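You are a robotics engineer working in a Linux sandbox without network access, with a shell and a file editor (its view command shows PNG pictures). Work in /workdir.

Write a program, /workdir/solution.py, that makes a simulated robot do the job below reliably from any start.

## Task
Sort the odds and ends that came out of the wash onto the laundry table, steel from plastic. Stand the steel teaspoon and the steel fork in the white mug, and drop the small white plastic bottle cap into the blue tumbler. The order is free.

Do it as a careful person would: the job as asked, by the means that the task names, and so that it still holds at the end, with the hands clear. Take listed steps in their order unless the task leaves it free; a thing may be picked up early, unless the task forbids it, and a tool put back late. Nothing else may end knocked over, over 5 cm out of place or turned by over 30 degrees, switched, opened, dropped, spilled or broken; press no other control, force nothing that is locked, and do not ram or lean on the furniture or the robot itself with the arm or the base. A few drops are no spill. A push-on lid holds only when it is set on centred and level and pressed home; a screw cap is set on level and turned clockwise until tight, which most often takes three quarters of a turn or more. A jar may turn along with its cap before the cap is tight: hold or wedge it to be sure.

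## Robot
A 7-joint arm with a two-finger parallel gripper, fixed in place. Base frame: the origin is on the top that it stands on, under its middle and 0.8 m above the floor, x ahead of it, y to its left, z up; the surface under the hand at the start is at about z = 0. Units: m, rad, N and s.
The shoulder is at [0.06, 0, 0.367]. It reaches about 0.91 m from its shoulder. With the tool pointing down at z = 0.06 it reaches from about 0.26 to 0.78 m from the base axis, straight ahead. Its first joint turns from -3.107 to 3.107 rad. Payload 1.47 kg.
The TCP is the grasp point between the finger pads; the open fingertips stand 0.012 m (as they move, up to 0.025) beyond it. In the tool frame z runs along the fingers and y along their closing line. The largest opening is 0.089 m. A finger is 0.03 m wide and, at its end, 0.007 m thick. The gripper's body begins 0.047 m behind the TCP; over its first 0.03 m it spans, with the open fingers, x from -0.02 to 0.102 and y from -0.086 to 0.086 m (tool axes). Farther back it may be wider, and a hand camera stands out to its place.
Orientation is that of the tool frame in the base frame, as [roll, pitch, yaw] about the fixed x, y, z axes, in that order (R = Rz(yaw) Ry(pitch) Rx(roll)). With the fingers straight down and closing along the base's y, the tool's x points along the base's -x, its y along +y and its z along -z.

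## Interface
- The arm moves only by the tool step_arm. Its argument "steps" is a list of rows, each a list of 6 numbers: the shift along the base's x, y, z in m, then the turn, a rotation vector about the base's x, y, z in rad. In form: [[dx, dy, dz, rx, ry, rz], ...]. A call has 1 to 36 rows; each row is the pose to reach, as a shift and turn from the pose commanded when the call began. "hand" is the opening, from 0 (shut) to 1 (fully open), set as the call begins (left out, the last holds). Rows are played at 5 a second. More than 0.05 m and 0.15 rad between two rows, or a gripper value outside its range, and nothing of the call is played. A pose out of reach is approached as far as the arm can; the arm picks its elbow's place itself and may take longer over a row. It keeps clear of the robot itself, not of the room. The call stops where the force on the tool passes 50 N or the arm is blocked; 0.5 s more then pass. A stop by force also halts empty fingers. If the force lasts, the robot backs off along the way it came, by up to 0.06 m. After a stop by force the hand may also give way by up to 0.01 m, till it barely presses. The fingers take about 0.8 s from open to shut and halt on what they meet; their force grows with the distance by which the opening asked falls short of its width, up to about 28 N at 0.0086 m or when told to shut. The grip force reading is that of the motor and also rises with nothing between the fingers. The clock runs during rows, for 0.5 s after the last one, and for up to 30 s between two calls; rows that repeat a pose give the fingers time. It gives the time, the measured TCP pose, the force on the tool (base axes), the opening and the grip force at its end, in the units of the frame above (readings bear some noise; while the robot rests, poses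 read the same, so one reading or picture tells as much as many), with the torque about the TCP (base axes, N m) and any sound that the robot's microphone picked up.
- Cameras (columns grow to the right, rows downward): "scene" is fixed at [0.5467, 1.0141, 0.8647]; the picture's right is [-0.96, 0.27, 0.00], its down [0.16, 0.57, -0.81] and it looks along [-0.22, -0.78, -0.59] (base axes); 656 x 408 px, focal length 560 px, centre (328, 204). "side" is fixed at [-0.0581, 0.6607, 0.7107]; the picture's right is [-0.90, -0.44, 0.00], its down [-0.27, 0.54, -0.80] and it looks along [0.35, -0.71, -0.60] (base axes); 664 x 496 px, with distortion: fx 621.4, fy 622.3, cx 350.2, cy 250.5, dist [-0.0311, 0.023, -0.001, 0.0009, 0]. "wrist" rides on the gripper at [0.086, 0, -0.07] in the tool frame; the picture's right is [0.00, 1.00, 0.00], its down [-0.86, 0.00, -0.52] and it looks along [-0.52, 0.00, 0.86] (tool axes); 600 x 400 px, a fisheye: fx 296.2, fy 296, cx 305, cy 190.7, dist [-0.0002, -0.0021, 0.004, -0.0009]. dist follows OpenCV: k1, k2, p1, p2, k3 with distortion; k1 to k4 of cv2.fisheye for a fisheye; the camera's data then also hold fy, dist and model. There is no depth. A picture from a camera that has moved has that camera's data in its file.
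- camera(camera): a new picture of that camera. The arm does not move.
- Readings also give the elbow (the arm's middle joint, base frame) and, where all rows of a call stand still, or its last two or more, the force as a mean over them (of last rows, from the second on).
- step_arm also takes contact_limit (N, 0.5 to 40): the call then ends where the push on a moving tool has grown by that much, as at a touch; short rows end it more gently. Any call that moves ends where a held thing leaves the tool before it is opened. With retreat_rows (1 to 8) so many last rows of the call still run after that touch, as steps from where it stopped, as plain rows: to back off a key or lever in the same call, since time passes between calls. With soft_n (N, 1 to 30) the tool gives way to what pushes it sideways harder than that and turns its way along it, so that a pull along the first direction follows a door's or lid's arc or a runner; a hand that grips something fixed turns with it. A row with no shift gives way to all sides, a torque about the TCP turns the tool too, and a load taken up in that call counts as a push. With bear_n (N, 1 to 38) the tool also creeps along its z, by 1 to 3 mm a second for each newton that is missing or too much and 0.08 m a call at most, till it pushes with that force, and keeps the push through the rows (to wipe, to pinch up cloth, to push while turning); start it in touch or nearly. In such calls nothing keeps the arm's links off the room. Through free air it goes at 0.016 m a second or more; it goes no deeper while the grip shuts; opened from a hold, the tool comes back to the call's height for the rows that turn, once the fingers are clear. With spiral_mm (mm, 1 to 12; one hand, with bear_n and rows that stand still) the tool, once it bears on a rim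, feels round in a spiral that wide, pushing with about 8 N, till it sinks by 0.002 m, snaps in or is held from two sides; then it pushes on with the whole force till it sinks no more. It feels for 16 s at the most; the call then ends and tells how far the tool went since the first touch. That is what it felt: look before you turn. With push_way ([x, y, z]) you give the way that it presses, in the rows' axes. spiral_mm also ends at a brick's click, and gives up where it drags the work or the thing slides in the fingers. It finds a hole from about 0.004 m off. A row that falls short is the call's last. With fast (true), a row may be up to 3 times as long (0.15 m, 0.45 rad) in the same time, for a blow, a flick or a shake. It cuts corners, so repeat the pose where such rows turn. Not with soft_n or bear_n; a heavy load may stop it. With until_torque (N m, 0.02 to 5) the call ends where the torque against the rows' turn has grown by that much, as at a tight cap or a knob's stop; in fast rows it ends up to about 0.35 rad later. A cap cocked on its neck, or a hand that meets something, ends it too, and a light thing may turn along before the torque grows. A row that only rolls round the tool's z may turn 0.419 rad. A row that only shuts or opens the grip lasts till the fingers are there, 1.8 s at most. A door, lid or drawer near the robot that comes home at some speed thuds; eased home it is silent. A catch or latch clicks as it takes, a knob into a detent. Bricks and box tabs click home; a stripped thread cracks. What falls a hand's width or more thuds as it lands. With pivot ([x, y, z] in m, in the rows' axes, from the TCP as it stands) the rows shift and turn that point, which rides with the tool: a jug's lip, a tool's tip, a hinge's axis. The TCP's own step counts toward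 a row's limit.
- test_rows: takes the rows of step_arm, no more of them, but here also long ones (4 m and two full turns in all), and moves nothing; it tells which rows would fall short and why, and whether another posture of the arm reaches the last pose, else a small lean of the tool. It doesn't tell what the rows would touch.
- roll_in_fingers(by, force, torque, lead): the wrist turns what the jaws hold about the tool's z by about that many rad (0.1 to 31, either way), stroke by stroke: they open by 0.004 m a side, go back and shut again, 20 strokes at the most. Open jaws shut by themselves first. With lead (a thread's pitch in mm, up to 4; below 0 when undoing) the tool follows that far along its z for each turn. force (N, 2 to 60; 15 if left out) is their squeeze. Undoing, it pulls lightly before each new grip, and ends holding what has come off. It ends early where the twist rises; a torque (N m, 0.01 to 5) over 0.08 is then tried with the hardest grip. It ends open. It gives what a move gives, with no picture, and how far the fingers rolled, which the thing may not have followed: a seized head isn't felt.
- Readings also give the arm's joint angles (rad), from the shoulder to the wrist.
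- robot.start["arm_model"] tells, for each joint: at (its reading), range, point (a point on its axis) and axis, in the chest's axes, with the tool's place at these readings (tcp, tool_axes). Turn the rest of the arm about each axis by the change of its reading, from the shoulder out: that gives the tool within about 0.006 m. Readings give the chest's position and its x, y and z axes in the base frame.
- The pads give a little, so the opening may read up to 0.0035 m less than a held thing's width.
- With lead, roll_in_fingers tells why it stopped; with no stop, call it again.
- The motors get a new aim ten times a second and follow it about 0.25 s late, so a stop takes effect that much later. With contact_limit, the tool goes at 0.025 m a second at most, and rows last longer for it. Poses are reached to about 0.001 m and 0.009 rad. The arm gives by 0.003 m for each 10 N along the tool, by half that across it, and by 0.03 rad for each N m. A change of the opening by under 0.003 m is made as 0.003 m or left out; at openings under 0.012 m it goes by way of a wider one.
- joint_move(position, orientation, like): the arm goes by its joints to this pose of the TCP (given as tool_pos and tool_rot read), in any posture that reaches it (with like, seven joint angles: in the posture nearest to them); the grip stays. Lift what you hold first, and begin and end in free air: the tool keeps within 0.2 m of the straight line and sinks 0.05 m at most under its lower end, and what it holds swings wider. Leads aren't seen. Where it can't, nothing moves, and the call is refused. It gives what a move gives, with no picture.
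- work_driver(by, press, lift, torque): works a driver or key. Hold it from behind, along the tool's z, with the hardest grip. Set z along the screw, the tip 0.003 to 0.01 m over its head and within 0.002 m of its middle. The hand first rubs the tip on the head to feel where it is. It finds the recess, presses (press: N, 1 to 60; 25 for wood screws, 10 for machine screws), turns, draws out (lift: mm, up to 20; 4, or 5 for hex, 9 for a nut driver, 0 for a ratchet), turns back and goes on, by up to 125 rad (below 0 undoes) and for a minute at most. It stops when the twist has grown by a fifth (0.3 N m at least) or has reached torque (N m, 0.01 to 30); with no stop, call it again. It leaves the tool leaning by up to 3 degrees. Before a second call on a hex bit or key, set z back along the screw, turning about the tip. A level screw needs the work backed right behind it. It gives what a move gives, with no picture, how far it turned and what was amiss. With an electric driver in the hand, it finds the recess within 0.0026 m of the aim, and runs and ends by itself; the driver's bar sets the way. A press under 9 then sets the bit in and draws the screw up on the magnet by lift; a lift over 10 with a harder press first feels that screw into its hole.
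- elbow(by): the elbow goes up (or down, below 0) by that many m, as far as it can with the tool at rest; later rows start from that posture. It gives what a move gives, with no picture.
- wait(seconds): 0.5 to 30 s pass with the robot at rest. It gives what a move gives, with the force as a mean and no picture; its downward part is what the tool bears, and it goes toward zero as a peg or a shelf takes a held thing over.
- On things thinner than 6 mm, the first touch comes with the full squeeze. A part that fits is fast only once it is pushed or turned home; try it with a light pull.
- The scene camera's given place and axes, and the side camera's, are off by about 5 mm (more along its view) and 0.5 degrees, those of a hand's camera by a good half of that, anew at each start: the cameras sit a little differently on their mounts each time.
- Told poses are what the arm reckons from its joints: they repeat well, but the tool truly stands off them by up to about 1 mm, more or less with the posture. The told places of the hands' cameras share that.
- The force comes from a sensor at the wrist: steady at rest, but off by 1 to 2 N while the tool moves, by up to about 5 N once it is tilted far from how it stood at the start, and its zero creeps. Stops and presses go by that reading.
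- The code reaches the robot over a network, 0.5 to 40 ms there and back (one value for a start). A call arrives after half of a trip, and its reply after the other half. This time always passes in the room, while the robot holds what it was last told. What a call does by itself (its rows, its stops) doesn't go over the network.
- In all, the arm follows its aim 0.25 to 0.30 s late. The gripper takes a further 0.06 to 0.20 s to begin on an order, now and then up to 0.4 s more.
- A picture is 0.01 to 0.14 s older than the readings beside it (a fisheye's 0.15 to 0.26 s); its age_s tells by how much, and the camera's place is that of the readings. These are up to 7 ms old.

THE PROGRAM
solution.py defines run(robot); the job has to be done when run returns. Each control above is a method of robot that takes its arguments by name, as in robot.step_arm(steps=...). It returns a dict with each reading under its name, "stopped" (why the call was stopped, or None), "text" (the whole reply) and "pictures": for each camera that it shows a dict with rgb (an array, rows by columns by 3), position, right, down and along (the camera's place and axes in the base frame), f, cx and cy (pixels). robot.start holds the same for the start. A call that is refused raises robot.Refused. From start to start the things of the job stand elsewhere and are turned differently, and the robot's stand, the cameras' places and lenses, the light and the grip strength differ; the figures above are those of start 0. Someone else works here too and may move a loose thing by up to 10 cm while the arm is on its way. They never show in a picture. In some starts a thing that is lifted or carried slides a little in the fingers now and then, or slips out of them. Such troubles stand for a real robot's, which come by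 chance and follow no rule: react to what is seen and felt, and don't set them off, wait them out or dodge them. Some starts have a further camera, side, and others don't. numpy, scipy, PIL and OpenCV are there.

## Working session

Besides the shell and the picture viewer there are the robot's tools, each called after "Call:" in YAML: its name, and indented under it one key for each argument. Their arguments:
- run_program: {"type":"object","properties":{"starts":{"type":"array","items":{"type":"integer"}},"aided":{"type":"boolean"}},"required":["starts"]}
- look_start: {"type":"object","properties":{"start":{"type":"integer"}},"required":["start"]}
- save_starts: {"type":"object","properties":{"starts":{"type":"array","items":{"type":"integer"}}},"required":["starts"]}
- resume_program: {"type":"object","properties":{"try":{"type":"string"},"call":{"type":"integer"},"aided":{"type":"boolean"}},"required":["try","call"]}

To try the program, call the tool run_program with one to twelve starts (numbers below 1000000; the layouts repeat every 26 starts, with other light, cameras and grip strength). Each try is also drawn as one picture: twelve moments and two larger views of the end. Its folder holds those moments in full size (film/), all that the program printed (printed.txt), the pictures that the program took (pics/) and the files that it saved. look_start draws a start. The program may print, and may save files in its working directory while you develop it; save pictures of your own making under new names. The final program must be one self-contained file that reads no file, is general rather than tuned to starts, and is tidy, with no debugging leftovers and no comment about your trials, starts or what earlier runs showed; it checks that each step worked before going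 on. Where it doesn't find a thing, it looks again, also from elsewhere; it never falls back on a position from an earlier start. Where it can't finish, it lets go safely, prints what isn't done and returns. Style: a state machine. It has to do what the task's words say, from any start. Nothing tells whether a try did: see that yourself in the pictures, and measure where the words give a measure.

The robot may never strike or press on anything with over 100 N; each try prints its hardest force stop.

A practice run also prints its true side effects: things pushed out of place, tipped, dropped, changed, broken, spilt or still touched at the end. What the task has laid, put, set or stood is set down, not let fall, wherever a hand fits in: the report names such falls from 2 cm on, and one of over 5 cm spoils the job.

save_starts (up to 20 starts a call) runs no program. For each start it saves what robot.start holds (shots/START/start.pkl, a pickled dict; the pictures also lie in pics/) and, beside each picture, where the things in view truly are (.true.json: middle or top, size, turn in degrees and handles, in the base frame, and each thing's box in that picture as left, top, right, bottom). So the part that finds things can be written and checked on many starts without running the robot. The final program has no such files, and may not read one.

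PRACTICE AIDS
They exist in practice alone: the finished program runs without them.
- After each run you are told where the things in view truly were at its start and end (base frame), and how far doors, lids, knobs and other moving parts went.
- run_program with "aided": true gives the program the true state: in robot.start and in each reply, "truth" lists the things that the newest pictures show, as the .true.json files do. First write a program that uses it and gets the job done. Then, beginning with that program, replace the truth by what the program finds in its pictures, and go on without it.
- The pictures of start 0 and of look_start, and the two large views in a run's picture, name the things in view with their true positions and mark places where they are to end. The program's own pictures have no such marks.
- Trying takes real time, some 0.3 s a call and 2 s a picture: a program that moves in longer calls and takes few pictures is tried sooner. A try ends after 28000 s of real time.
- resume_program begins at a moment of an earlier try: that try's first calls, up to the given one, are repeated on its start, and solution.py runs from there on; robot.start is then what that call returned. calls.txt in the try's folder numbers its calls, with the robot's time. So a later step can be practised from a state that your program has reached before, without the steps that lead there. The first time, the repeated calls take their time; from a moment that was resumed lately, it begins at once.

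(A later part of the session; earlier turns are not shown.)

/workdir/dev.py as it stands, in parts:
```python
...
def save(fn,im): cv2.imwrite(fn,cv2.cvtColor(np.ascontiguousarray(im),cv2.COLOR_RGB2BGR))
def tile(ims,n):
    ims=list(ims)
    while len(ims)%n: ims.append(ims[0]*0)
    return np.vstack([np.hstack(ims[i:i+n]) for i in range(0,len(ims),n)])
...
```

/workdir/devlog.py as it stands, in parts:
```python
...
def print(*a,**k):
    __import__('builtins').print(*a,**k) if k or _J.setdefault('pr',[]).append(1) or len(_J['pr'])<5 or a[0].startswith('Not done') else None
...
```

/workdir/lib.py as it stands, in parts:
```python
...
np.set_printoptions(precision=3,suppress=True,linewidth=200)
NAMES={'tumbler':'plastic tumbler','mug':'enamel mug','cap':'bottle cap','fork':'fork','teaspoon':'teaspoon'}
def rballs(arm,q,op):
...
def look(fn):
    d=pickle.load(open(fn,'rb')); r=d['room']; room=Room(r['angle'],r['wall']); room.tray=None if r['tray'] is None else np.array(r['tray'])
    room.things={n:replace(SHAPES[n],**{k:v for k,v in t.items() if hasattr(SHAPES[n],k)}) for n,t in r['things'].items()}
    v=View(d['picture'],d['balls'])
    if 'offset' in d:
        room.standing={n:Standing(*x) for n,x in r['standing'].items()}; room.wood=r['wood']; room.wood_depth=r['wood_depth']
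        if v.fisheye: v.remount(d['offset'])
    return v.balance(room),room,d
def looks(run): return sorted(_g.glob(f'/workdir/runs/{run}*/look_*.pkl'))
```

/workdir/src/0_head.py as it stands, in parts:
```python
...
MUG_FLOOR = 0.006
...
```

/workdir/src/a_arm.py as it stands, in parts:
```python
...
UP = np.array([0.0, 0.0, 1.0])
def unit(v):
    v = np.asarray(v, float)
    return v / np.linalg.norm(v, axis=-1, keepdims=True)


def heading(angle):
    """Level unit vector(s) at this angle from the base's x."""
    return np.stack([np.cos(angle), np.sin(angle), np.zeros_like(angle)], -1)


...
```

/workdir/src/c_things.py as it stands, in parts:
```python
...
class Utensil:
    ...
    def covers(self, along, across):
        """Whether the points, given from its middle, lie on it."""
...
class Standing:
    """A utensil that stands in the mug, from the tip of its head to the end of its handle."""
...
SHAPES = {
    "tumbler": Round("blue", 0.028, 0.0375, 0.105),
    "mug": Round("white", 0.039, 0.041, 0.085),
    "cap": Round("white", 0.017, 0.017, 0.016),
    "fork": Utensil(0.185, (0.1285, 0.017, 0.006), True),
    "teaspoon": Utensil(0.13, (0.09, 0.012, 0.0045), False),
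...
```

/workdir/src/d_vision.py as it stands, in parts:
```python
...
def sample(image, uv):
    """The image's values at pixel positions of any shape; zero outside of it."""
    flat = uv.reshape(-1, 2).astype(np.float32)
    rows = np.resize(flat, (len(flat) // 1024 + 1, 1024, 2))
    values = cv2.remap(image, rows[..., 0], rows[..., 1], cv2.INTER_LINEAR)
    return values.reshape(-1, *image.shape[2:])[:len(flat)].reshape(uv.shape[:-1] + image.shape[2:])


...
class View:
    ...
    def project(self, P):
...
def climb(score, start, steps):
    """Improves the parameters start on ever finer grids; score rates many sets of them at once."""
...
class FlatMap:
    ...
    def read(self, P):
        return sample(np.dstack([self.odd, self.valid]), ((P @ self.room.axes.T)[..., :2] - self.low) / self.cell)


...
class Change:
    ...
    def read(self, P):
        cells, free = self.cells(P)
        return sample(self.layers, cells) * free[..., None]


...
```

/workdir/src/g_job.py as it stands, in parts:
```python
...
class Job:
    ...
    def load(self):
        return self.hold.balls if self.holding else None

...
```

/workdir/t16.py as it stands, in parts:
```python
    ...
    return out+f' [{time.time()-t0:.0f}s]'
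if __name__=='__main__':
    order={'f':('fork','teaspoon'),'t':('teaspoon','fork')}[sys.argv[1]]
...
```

View /workdir/pics/a.png

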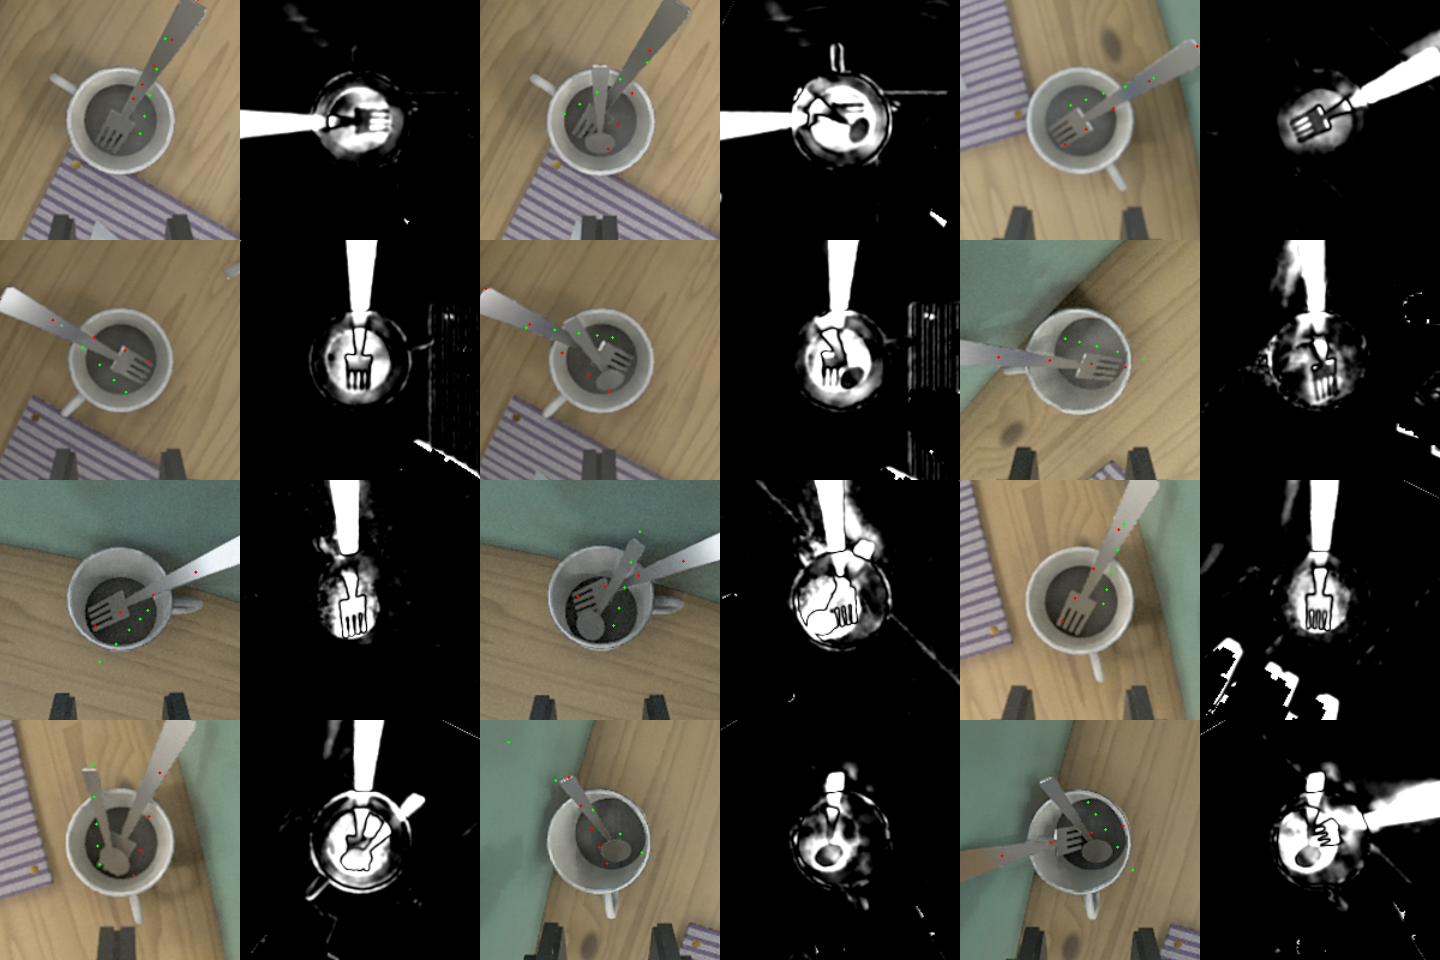

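```bash
cd /workdir; cat > edge.py <<'EOF'
class Edges:
    """The edges that a view shows round a vessel: how clear each is, and which way it runs."""

    def __init__(self, view, vessel):
        self.view, self.vessel = view, vessel
        log = np.log(cv2.GaussianBlur(view.rgb.astype(np.float32), (0, 0), 1.0) + 12)
        slope = cv2.Sobel(log, -1, 1, 0) + 1j * cv2.Sobel(log, -1, 0, 1)
        field = (slope ** 2).sum(-1)           # squared, so that an edge counts alike whichever side is the lighter
        size = np.abs(field)
        grain = np.median(sample(size, view.project(self.floor_points(vessel.foot))))
        field *= view.open * (size >= 0.5 * cv2.dilate(size, np.ones((3, 3)))) / (size + 4 * grain + 0.002)
        self.field = np.dstack([field.real, field.imag]).astype(np.float32)

    def floor_points(self, radius):
        x, y = np.meshgrid(*[np.linspace(-radius, radius, 21)] * 2)
        return np.stack([x, y, np.full_like(x, MUG_FLOOR)], -1)[np.hypot(x, y) < radius] + self.vessel.grip_spot

    def blurred(self, blur):
        return cv2.GaussianBlur(self.field, (0, 0), blur) * np.hypot(1, blur)

    def match(self, field, P):
        """How well each closed row of points runs along edges, from 0 to about 1."""
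        uv = self.view.project(P)
        way = (np.roll(uv, 1, 1) - np.roll(uv, -1, 1)) @ (1j, -1)
        length = np.abs(way) + 1e-9
        fit = (sample(field, uv) @ (1, -1j) * (way / length) ** 2).real
        return (np.minimum(fit, 1) * length).sum(1) / length.sum(1)

    def strike_out(self, P):
        """Leaves the edges along this closed row of points out of further matches."""
        cv2.polylines(self.field, [self.view.project(P).round().astype(np.int32)], True, (0, 0), 3)


def contour(shape, cell=0.0005):
    """Points round a utensil's outline: how far each is from its tip, and to its side."""
    back, across = np.meshgrid(np.arange(-0.002, shape.length + 0.002, cell), np.arange(-0.015, 0.0151, cell))
    on = shape.covers(shape.length / 2 - back, across).astype(np.uint8)
    columns, rows = max(cv2.findContours(on, cv2.RETR_EXTERNAL, cv2.CHAIN_APPROX_NONE)[0], key=len)[::6, 0].T
    return back[rows, columns], across[rows, columns]


def find_standing(edges, shape):
    """The best fit of a utensil that stands in the mug, and its score. Its outline is then struck out."""
    mug, (back, across) = edges.vessel, contour(shape)

    def axis(x):
        return np.c_[x[:, :2], np.full(len(x), MUG_FLOOR)], heading(x[:, 2]) * np.sin(x[:, 3:4]) + UP * np.cos(x[:, 3:4])

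    def points(x):
        (foot, up), level = axis(x), heading(x[:, 2] + np.pi / 2)
        side = level * np.cos(x[:, 4:]) + np.cross(up, level) * np.sin(x[:, 4:])
        return foot[:, None] + up[:, None] * back[:, None] + side[:, None] * across[:, None]

    def score(field, x, _=None):
        at_rim = x[:, :2] + heading(x[:, 2])[:, :2] * np.tan(x[:, 3:4]) * (mug.height - MUG_FLOOR)
        outside = np.linalg.norm([at_rim - mug.at, x[:, :2] - mug.at], axis=-1).max(0) - mug.foot
        return edges.match(field, points(x)) - 50 * np.maximum(0, outside) - 0.1 * np.abs(x[:, 4])

    feet = np.vstack([r * heading(np.arange(0, 2 * np.pi, 0.006 / r)) for r in (0.005, 0.012, 0.019, 0.025, 0.031)])
    rim = np.vstack([r * heading(np.radians(np.arange(0, 360, 6))) for r in (0.029, 0.035)])
    foot, rest = (x.reshape(-1, 3) for x in np.broadcast_arrays(feet[:, None], rim))
    trials = np.c_[foot[:, :2] + mug.at, np.arctan2(*(rest - foot).T[1::-1]),
                   np.arctan2(np.linalg.norm(rest - foot, axis=1), mug.height - MUG_FLOOR), np.zeros(len(foot))]
    rough, fine = (partial(score, edges.blurred(blur)) for blur in (2.0, 1.0))
    trials = trials[np.argsort(-rough(trials))[:40]]
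    steps = np.array([0.002, 0.002, 0.03, 0.02, 0.2])
    fits = [climb(fine, start, np.outer((1, 1, 0.5, 0.5), steps)) for start in trials]
    x, value = max(fits, key=lambda fit: fit[1])
    edges.strike_out(points(x[None])[0])
    foot, up = (v[0] for v in axis(x[None]))
    return Standing(foot, foot + shape.length * up), value, points(x[None])[0]
EOF
cat > t17.py <<'EOF'
# all mug verifications by edges.  t17.py RUN...
from lib import *
import sys,time
from multiprocessing import Pool
exec(open('edge.py').read())
def crop(v,ves,ss=(),t=''):
    im=(255*(v.rgb/255.)**0.65).astype(np.uint8); c=v.project(ves.landmark).round().astype(int)
    im=cv2.resize(cv2.copyMakeBorder(im,100,100,100,100,0)[c[1]:c[1]+200,c[0]:c[0]+200],(300,300),interpolation=cv2.INTER_CUBIC)
    for s,col in zip(ss,((255,0,0),(0,255,0))):
        for p in (v.project(s)-c+100.5)*1.5-0.5: cv2.circle(im,tuple(p.round().astype(int)),0,col,-1)
    cv2.putText(im,t,(3,14),0,0.45,(255,255,0),1); return im
def one(run):
    done=set(); R=[]
    for fn in looks(run):
        d=pickle.load(open(fn,'rb'))
        if d['name'] not in('fork','teaspoon') or d['state'] not in('aim','verify') or 'mug' not in d['room']['things']: continue
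        inside=tuple(n for n in('fork','teaspoon') if n in d['truth'] and d['truth'][n]['centre'][2]>0.04)
        if inside in done or (not inside and d['state']=='aim' and '025' not in run): continue
        v,room,d=look(fn); ves=room.things['mug']; t0=time.time()
        done.add(inside); ed=Edges(v,ves); out=f'{fn[14:-4].replace("start","").replace("look_","")} {"+".join(x[0] for x in inside):3s}'; ss=[]
        for n in ('fork','teaspoon'):
            f0=ed.field.copy(); s,sc,P=find_standing(ed,SHAPES[n]); ss.append(P); tr=d['truth'].get(n)
            if n not in inside: ed.field=f0
            out+=f' | {n[0]} {sc:.2f}'+(f" {np.degrees(np.arccos(unit(s.top-s.foot)[2])):.0f}/{abs(90-tr['tilt'])} d={np.linalg.norm((s.top+s.foot)/2-tr['centre'])*1000:.0f}" if n in inside else ' (no)')
        R.append((out,crop(v,ves,ss,out.split()[0]),len(inside)))
    return R
if __name__=='__main__':
    with Pool(2) as p: R=[x for r in p.map(one,sys.argv[1:]) for x in r]
    for o,_,_ in R: print(o)
    save('pics/a.png',tile([im for _,im,k in R if k==2][:15],5))
EOF
time OMP_NUM_THREADS=1 python t17.py 025_start1{4,5,6,7,8,9} 021_start1 018_start{0,1} 019_start{2,3,4,5,6,7} 020_start{8,9,10,11,12,13,31}
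```

```text
025_14/043     | f 0.25 (no) | t 0.83 (no)
025_14/082 f   | f 0.60 1/39 d=23 | t 0.79 (no)
025_14/121 f+t | f 0.35 33/36 d=4 | t 0.79 6/31 d=29
025_15/153     | f 0.30 (no) | t 0.92 (no)
025_15/210 f   | f 0.35 34/39 d=7 | t 0.83 (no)
025_15/432 f+t | f 0.23 3/37 d=20 | t 0.67 6/32 d=29
025_16/048     | f 0.19 (no) | t 0.86 (no)
025_16/080 f   | f 0.47 36/39 d=4 | t 0.72 (no)
025_16/119 f+t | f 0.35 36/38 d=2 | t 0.69 5/30 d=31
025_17/050     | f 0.69 (no) | t 0.81 (no)
025_17/109 f   | f 0.67 3/33 d=58 | t 0.63 (no)
025_17/188 f+t | f 0.70 9/34 d=53 | t 0.60 8/32 d=41
025_18/046     | f 0.80 (no) | t 0.90 (no)
025_18/152 f   | f 0.73 3/39 d=55 | t 0.70 (no)
025_18/192 f+t | f 0.66 3/36 d=57 | t 0.69 2/33 d=43
025_19/053     | f 0.21 (no) | t 0.83 (no)
025_19/109 f   | f 0.36 38/39 d=2 | t 0.69 (no)
025_19/133 f+t | f 0.29 36/39 d=4 | t 0.79 5/37 d=44
021_1/068 t   | f 0.81 (no) | t 0.90 3/37 d=37
021_1/134 f+t | f 0.74 3/13 d=68 | t 0.63 2/37 d=34
018_0/132 t   | f 0.31 (no) | t 0.77 5/28 d=28
018_0/192 f+t | f 0.33 35/38 d=4 | t 0.65 5/36 d=30
018_1/078 t   | f 0.83 (no) | t 0.94 3/36 d=48
018_1/129 f+t | f 0.73 15/23 d=61 | t 0.59 11/38 d=48
019_2/085 t   | f 0.71 (no) | t 0.80 5/35 d=28
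019_2/124 f+t | f 0.60 5/38 d=32 | t 0.72 7/36 d=31
019_3/113 t   | f 0.79 (no) | t 0.89 4/34 d=51
019_3/157 f+t | f 0.71 4/39 d=60 | t 0.72 9/31 d=37
019_4/084 t   | f 0.77 (no) | t 0.86 2/34 d=51
019_4/154 f+t | f 0.32 38/38 d=1 | t 0.68 5/31 d=34
019_5/071     | f 0.17 (no) | t 0.76 (no)
019_5/112 t   | f 0.52 (no) | t 0.77 6/36 d=23
019_5/249 f+t | f 0.35 2/39 d=21 | t 0.68 6/29 d=20
019_6/142 t   | f 0.46 (no) | t 0.74 5/39 d=39
019_6/183 f+t | f 0.32 38/38 d=1 | t 0.68 6/32 d=31
019_7/113 t   | f 0.59 (no) | t 0.76 7/35 d=41
019_7/184 f+t | f 0.39 1/37 d=21 | t 0.61 6/35 d=26
020_8/081 t   | f 0.21 (no) | t 0.71 7/24 d=28
020_8/119 f+t | f 0.22 27/0 d=60 | t 0.55 6/24 d=35
020_9/079 t   | f 0.40 (no) | t 0.79 6/39 d=33
020_9/120 f+t | f 0.31 22/27 d=4 | t 0.67 5/39 d=40
020_10/180 f   | f 0.34 35/39 d=6 | t 0.72 (no)
020_10/218 f+t | f 0.38 2/37 d=19 | t 0.84 5/35 d=37
020_11/113 t   | f 0.49 (no) | t 0.69 5/34 d=34
020_11/151 f+t | f 0.42 0/37 d=21 | t 0.62 5/36 d=26
020_12/115 t   | f 0.17 (no) | t 0.78 7/34 d=41
020_12/228 f+t | f 0.38 38/36 d=1 | t 0.75 6/0 d=56
020_13/101 t   | f 0.48 (no) | t 0.78 5/33 d=18
020_13/140 f+t | f 0.36 37/37 d=2 | t 0.69 6/36 d=25
020_31/101 t   | f 0.39 (no) | t 0.68 7/33 d=41
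020_31/141 f+t | f 0.42 2/38 d=40 | t 0.72 6/35 d=27
real	0m29.184s
user	0m48.218s
sys	0m5.562s
```

View /workdir/pics/a.png

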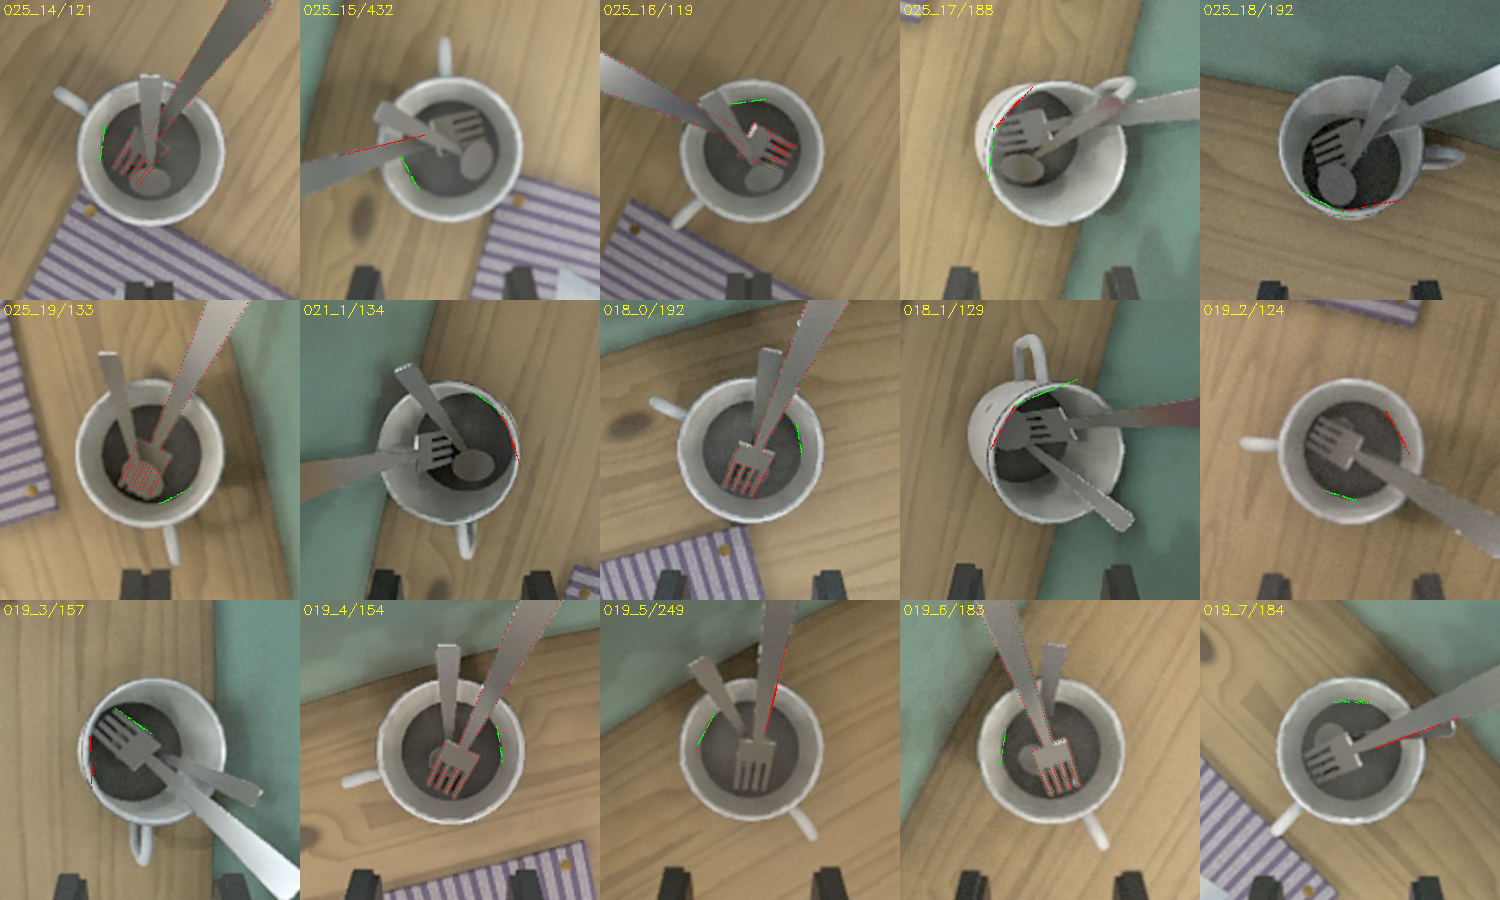

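```bash
cd /workdir && ls && wc -l src/*.py && cat src/g_job.py
```

```text
build.py
carve.py
dev.py
devlog.py
ed.py
edge.py
lib.py
offs.sh
old
ov.py
p1.py
pics
probe.py
runs
sh.sh
shots
solution.py
src
start0
t1.py
t10.py
t11.py
t12.py
t13.py
t14.py
t15.py
t16.py
t17.py
t2.py
t3.py
t4.py
t5.py
t6.py
t7.py
t8.py
t9.py
tab.py
wall.py
walls.pkl
   34 src/0_head.py
  137 src/a_arm.py
  254 src/b_room.py
  172 src/c_things.py
  442 src/d_vision.py
  108 src/dd_eyes.py
  248 src/e_plans.py
   90 src/f_body.py
  404 src/g_job.py
 1889 total
# ---------------------------------------------------------------- the job

class State(Enum):
    START = auto()        # make out the table and get an overview
    CHOOSE = auto()       # pick the next thing to work on
    SEARCH = auto()       # look for whatever has no known place
    AIM = auto()          # look into the mug or tumbler that the thing is meant for
    INSPECT = auto()      # look at the thing from close by
    APPROACH = auto()     # bring the hand over it
    GRASP = auto()        # go down, shut the jaws and lift
    CARRY = auto()        # bring it over its vessel
    DELIVER = auto()      # put it in there
    VERIFY = auto()       # see that it is in
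    SET_DOWN = auto()     # stand it up, or lay it where it can be taken better
    RECOVER = auto()      # come back to free air after a setback
    LET_GO = auto()       # lower it where it is and let go
    REVIEW = auto()       # take the hand away and look over the whole table


MAX_TRIES = 10            # for each thing
MAX_MISHAPS = 7           # within one try
MAX_STEPS = 400
MAX_FALL = {"cap": 0.008, "fork": 0.024, "teaspoon": 0.035}      # how far short of its line's end each may be let go
# Places to search, as (u, distance from the wall), with the slants from which to look.
SEARCH_PLACES = ((0.27, 0.36, (0, 15)), (0.12, 0.13, (0, 15, 30)), (0.45, 0.15, (0, 15, 30)), (0.13, 0.3, (45,)),
                 (0.18, 0.45, (35, 50)), (0.52, 0.35, (0, 15)), (0.0, 0.15, (30, 45)))


class Job:
    """The state machine. Each state is the method of its name, and gives the next state."""

    def __init__(self, robot):
        self.body = Body(robot)
        self.start_pictures = robot.start["pictures"]
        self.room = self.eyes = self.planner = None
        self.name = None              # the thing in work
        self.hold = None              # how it is, or is about to be, held
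        self.holding = False
        self.shifting = False         # whether it has to be set down again first
        self.unchecked = False        # whether it has left the hand and may be in its vessel
        self.line = None              # the poses that lead into its vessel
        self.way_out = []             # the poses that lead from the work back to free air
        self.last_places = {}         # where each thing was when it was last seen or felt
        self.before = {}              # for each thing, its vessel without it: view, vessel and the arm's posture
        self.placed = set()
        self.tries, self.mishaps = Counter(), 0

    def run(self):
        state = State.START
        for step in range(MAX_STEPS + 1):
            if step == MAX_STEPS or self.mishaps > MAX_MISHAPS:
                break
            try:
                state = getattr(self, state.name.lower())()
            except Setback as setback:
                print(f"{self.name or 'table'}, {state.name.lower()}: {setback}")
                self.mishaps += 1
                state = State.RECOVER
            if state is None:
                break
        if self.holding:
            with suppress(Setback):
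                self.let_go()
        for name, vessel in GOALS.items():
            print(f"The {name} is in the {vessel}." if name in self.placed
                  else f"Not done: the {name} was not seen to be in the {vessel}.")

    # ---- looking

    @property
    def load(self):
        return self.hold.balls if self.holding else None

    @property
    def off_table(self):
        """The things that are not to be looked for on the table."""
        return self.placed | {self.name} if self.holding else self.placed

    def look(self, camera="wrist"):
        picture = self.body.picture(camera)
        return self.eyes.prepare(View(picture, self.body.balls(self.hold.cover if self.holding else None)))

    def watch(self, points, distance, slants, skip=(), unlike=None):
        """Brings the hand's camera before these points and looks. Gives the names of what it sees."""
        for extra in (0, 0.06, -0.04, 0.12):
            if self.reach(viewpoints(self.room, np.atleast_2d(points), distance + extra, slants, self.load, skip, unlike)):
                return self.eyes.observe(self.look(), self.off_table)
        return set()

    def close_look(self, name, distance):
        """Looks at a thing from close by, from elsewhere if need be, so that its place is known well."""
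        unlike = None
        for slants in ((0, 10, 20, 35, 50), (15, 30, 45), (0, 20, 40)):
            thing = self.room.things.get(name)
            if thing is None:
                break
            self.last_places[name] = thing.middle
            points = thing.points()[:12] if isinstance(thing, Utensil) else (thing.points()[::4] + thing.middle) / 2
            if name not in self.watch(points, distance, slants, (name,), unlike):
                unlike = self.eyes.views[-1]
            elif np.linalg.norm(self.room.things[name].middle - thing.middle) < 0.025:
                return
        self.room.things.pop(name, None)
        raise Setback(f"the {name} is not where it was")

    def look_inside(self, name):
        """Whether this thing is to be seen in its vessel, from where that was seen without it."""
        vessel, room = GOALS[name], self.room
        earlier_view, earlier_vessel, posture = self.before[name]
        if not self.travel(posture):
            raise Setback(f"the hand has no way to look into the {vessel}")
        view = self.look()
        self.eyes.observe(view, self.placed | {name})
        if vessel not in room.things:
            raise Setback(f"the {vessel} is not where it was")
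        change = Change(view, room.things[vessel], earlier_view, earlier_vessel)
        if name == "cap":
            return floor_covered(change) > 0.12
        standing, score = find_standing(change, SHAPES[name])
        if score > 0.45:
            room.standing[name] = standing.shifted(-room.things[vessel].grip_spot)
        return score > 0.45

    # ---- moving

    def options(self, candidates, opening, load, skip=(), near=None):
        """The candidates, each a line or a hold with its cost, that the arm can run; each with postures and cost."""
        candidates = list(candidates)
        lines = [plan.line if isinstance(plan, Hold) else plan for plan, _ in candidates]
        for i, postures, cost in self.planner.options(lines, [cost for _, cost in candidates],
                                                      self.body.q if near is None else near, opening, load, skip):
            yield candidates[i][0], postures, cost

    def travel(self, posture, carefully=False):
        """Goes through free air to this posture, if there is a way. carefully: only low and over the open table."""
        landing = partial(self.room.landing_gap, skip=(GOALS.get(self.name),)) if carefully else None
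        load = self.hold.sagging_balls if self.holding else None
        route = self.planner.route(self.body.q, posture, self.body.width, load, landing, 16 if carefully else 60)
        if route is None:
            return False
        for waypoint in route:
            self.body.swing(waypoint, 0.5 if self.holding else 1.2)
            self.check_grip()
        return True

    def reach(self, candidates, opening=None, skip=()):
        """Goes to the beginning of the best of these lines, and gives it; None if there is none."""
        best = list(islice(self.options(candidates, opening or self.body.width, self.load, skip), 4))
        for carefully in (True, False) if self.holding else (False,):
            for line, postures, cost in best:
                if (not carefully or cost < best[0][2] + 0.4) and self.travel(postures[0], carefully):
                    return line
        return None

    @property
    def squeeze(self):
        """The opening to ask for: shut on steel, a little under its width on thin plastic."""
        return 0.0 if isinstance(self.hold.thing, Utensil) else self.hold.width - 0.006

    @property
    def opening(self):
        """The opening with which the fingers go round the thing in work."""
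        return {"cap": CAP_OPENING, "tumbler": MAX_OPENING}.get(self.name, PINCH_OPENING)

    @property
    def jaws_empty(self):
        return self.body.width < self.squeeze + 0.001

    def check_grip(self):
        if self.holding:
            if self.jaws_empty:
                raise Setback("it slipped out of the fingers")
            self.last_places[self.name] = apply(self.body.tool, self.hold.spine.mean(0)) * (1, 1, 0)

    def descend(self, line, slow, beyond):
        """Runs the line till it touches something, slowly at the end and beyond. Gives how far it stayed above the end."""
        self.way_out = line[-2::-1]
        end, way = line[-1], unit(line[-1][:3, 3] - line[-2][:3, 3])
        if not self.body.slide(line[:-1] + [shifted(end, -way * slow)], contact_limit=3.5):
            self.body.slide([shifted(end, way * beyond)], step=0.0015, contact_limit=2.5)
        self.check_grip()
        return self.body.tool[2, 3] - end[2, 3]

    def rise(self):
        """Back along the line to free air."""
        ahead, self.way_out = [T for T in self.way_out if T[2, 3] > self.body.tool[2, 3] + 0.001], []
        if ahead:
            self.body.move(ahead)

    def release(self):
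        self.body.grip(self.opening)
        self.holding = False
        self.body.call("wait", seconds=0.5)
        self.rise()

    # ---- the states

    def start(self):
        views = [View(picture, self.body.balls()) for picture in self.start_pictures.values()]
        for _ in range(3):
            angle, distance, votes = find_wall(views)
            if votes > 8:
                break
            self.body.swing(self.body.q - np.eye(7)[6] * np.copysign(2.0, self.body.q[6]))
            views.append(View(self.body.picture("wrist"), self.body.balls()))
        else:
            raise Setback("the table cannot be made out")
        self.room = Room(angle, distance)
        self.eyes, self.planner = Eyes(self.room), Planner(self.body.arm, self.room)
        self.room.tray = find_tray([self.eyes.prepare(view) for view in views], self.room)
        for view in sorted(views, key=lambda view: not view.fisheye):
            self.eyes.observe(view)
        for u in (0.28, 0.2):
            self.watch(self.room.to_base(u, self.room.wall - 0.22), 0.36, (0, 15), unlike=self.eyes.views[-1])
        return State.CHOOSE

    def choose(self):
        todo = [name for name in GOALS if name not in self.placed and self.tries[name] < MAX_TRIES]
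        if not todo:
            return State.REVIEW
        self.name = min(todo, key=lambda name: self.tries[name] // 4)
        self.planner.whim = 0.25 * min(4, max(0, self.tries[self.name] - 1))
        self.tries[self.name] += 1
        self.mishaps, self.unchecked = 0, False
        return State.SEARCH

    def search(self):
        things, room = self.room.things, self.room

        def missing():
            return [name for name in SHAPES if name not in self.off_table and self.tries[name] <= MAX_TRIES
                    and (name not in things or not things[name].sightings)]

        hints = [things[name].middle if name in things else self.last_places.get(name) for name in missing()]
        places = [(hint, (0, 15, 30, 45)) for hint in hints if hint is not None]
        places += [(room.to_base(u, room.wall - from_wall), slants) for u, from_wall, slants in SEARCH_PLACES]
        for place, slants in places:
            if not missing():
                break
            self.watch(place, 0.33, slants, SHAPES.keys() - VESSELS)
            for camera in self.start_pictures:
                if camera != "wrist" and any(name not in things for name in missing()):
                    self.eyes.observe(self.look(camera), self.off_table)
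        if GOALS[self.name] not in things:
            raise Setback(f"the {GOALS[self.name]} is nowhere to be seen")
        if self.holding or self.name in things:
            return State.AIM
        if self.name in self.before:
            return State.VERIFY
        raise Setback("it is nowhere to be seen")

    def aim(self):
        name = GOALS[self.name]
        self.close_look(name, 0.29)
        vessel = self.room.things[name]
        if vessel.lying is not None:
            if self.holding:
                return State.SET_DOWN
            self.name = name
            return State.APPROACH
        self.before[self.name] = self.eyes.views[-1], vessel, self.body.q
        for other in self.placed & self.room.standing.keys():
            if not self.holding and (self.tries[self.name] > 1 or has_moved(self.before[other][1], vessel)):
                self.look_inside(other)
        return State.CARRY if self.holding else State.INSPECT

    def inspect(self):
        self.close_look(self.name, 0.25)
        return State.APPROACH

    def holds(self):
        """The ways to take the thing in work, best first, with their postures and whether they only shift it."""
        name, room, opening = self.name, self.room, self.opening
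        if isinstance(SHAPES[name], Round):
            candidates = cap_holds(room, name) if name == "cap" else lying_holds(room, name)
            for hold, postures, _ in islice(self.options(candidates, opening, None, (name,)), 4):
                yield hold, postures, name == "tumbler"
            return
        whole, tilts = [], []
        for hold, postures, cost in islice(self.options(handle_holds(room, name), opening, None, (name,)), 60):
            tilt = hold.line[-1][:3, :3]
            if len(whole) < 6 and not any(np.allclose(tilt, other) for other in tilts):
                tilts.append(tilt)
                ways_in = self.options(into_mug(hold, room), opening, hold.balls, (name, "in mug"), postures[0])
                whole += [(cost + more, hold, postures) for _, _, more in islice(ways_in, 1)]
        for _, hold, postures in sorted(whole, key=lambda plan: plan[0]):
            yield hold, postures, False
        for hold, postures, _ in islice(self.options(shifting_holds(room, name), opening, None, (name,)), 4):
            yield hold, postures, True

    def approach(self):
        if not all(name in self.room.things for name in (self.name, GOALS.get(self.name, self.name))):
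            raise Setback("its vessel is not where it was")
        self.body.grip(self.opening)
        for self.hold, postures, self.shifting in self.holds():
            if self.travel(postures[0]):
                break
        else:
            raise Setback("the hand has no way to it")
        old = self.room.things[self.name]
        self.eyes.observe(self.look(), self.placed)
        new = self.room.things.get(self.name)
        if new is None or has_moved(old, new):
            raise Setback("it has been moved")
        self.hold = self.hold.shifted(new.middle - old.middle)
        if self.planner.hand_gap(np.array(self.hold.line), self.opening, None, (self.name,)).min() < -0.003:
            raise Setback("the way to it is not clear")
        return State.GRASP

    def grasp(self):
        line, free_push, flat = self.hold.line, self.body.push, isinstance(self.hold.thing, Utensil)
        self.room.things[self.name] = replace(self.room.things[self.name], error=0.01, sightings=())
        if self.descend(line, 0.007, -0.001 if flat else 0.0) > 0.012:
            raise Setback("something is in the way")
        if flat:
            self.body.bear_down(free_push)
        self.body.grip(self.squeeze)
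        if self.jaws_empty or self.body.width > self.hold.width + 0.004:
            raise Setback(f"the jaws shut to {self.body.width:.4f} m, not to {self.hold.width:.4f} m")
        self.holding = True
        del self.room.things[self.name]
        self.rise()
        self.check_grip()
        return State.SET_DOWN if self.shifting else State.CARRY

    def carry(self):
        vessel = GOALS[self.name]
        if vessel not in self.room.things:
            return State.SEARCH
        lines = over_tumbler(self.hold, self.room) if self.name == "cap" else into_mug(self.hold, self.room)
        self.line = self.reach(lines, self.opening, ("in " + vessel,))
        if not self.line:
            raise Setback(f"the hand has no way to the {vessel}")
        if not all(self.eyes.still_there(self.look(camera), vessel) for camera in self.start_pictures):
            return State.SEARCH
        return State.DELIVER

    def deliver(self):
        self.check_grip()
        short = self.descend(self.line, 0.015, 0.0 if self.name == "cap" else 0.006)
        if short > MAX_FALL[self.name]:
            self.shifting = True
            raise Setback(f"it got stuck on its way into the {GOALS[self.name]}")
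        if self.name != "cap":
            top, bottom = apply(self.body.tool, self.hold.spine) - self.room.things["mug"].grip_spot
            self.room.standing[self.name] = Standing(bottom, top)
        self.unchecked = True
        self.release()
        return State.VERIFY

    def verify(self):
        self.unchecked = False
        if not self.look_inside(self.name):
            self.room.standing.pop(self.name, None)
            raise Setback(f"it is not to be seen in the {GOALS[self.name]}")
        self.room.things.pop(self.name, None)
        self.placed.add(self.name)
        return State.CHOOSE

    def set_down(self):
        lines = (upright_on_table if self.name == "tumbler" else onto_free_place)(self.hold, self.room)
        line = self.reach(lines, self.opening)
        if not line:
            raise Setback("there is no free place for it")
        if self.descend(line, 0.015, 0.008) > (0.02 if isinstance(self.hold.thing, Round) else 0.045):
            raise Setback("something is in the way")
        self.room.things[self.name] = self.hold.set_down_at(self.body.tool)
        self.release()
        return State.CHOOSE

    def recover(self):
        if self.room is None:
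            return None
        if self.holding and self.jaws_empty:
            self.holding, self.unchecked = False, True
        elif self.way_out and not self.holding:
            self.body.grip(self.opening)
        self.rise()
        if self.holding:
            if self.mishaps > 4:
                return State.LET_GO
            return State.SET_DOWN if self.shifting or self.mishaps > 2 else State.CARRY
        vessel = self.room.things.get(GOALS.get(self.name))
        if self.unchecked and vessel and np.linalg.norm(self.body.tool[:2, 3] - vessel.at) < 0.15:
            return State.VERIFY
        return State.CHOOSE

    def let_go(self):
        T = self.body.tool
        self.descend([T, shifted(T, -UP * lowest(T, self.opening, self.load))], 0.015, 0.004)
        self.release()
        return State.CHOOSE

    def review(self):
        self.watch(self.room.to_base(0.26, self.room.wall - 0.25), 0.42, (0, 15, 30))
        strays = self.eyes.observe(self.look()) & self.placed
        for name in strays:
            self.placed.remove(name)
            self.room.standing.pop(name, None)
        return State.CHOOSE if any(self.tries[name] < MAX_TRIES for name in strays) else None


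def run(robot):
    Job(robot).run()
```

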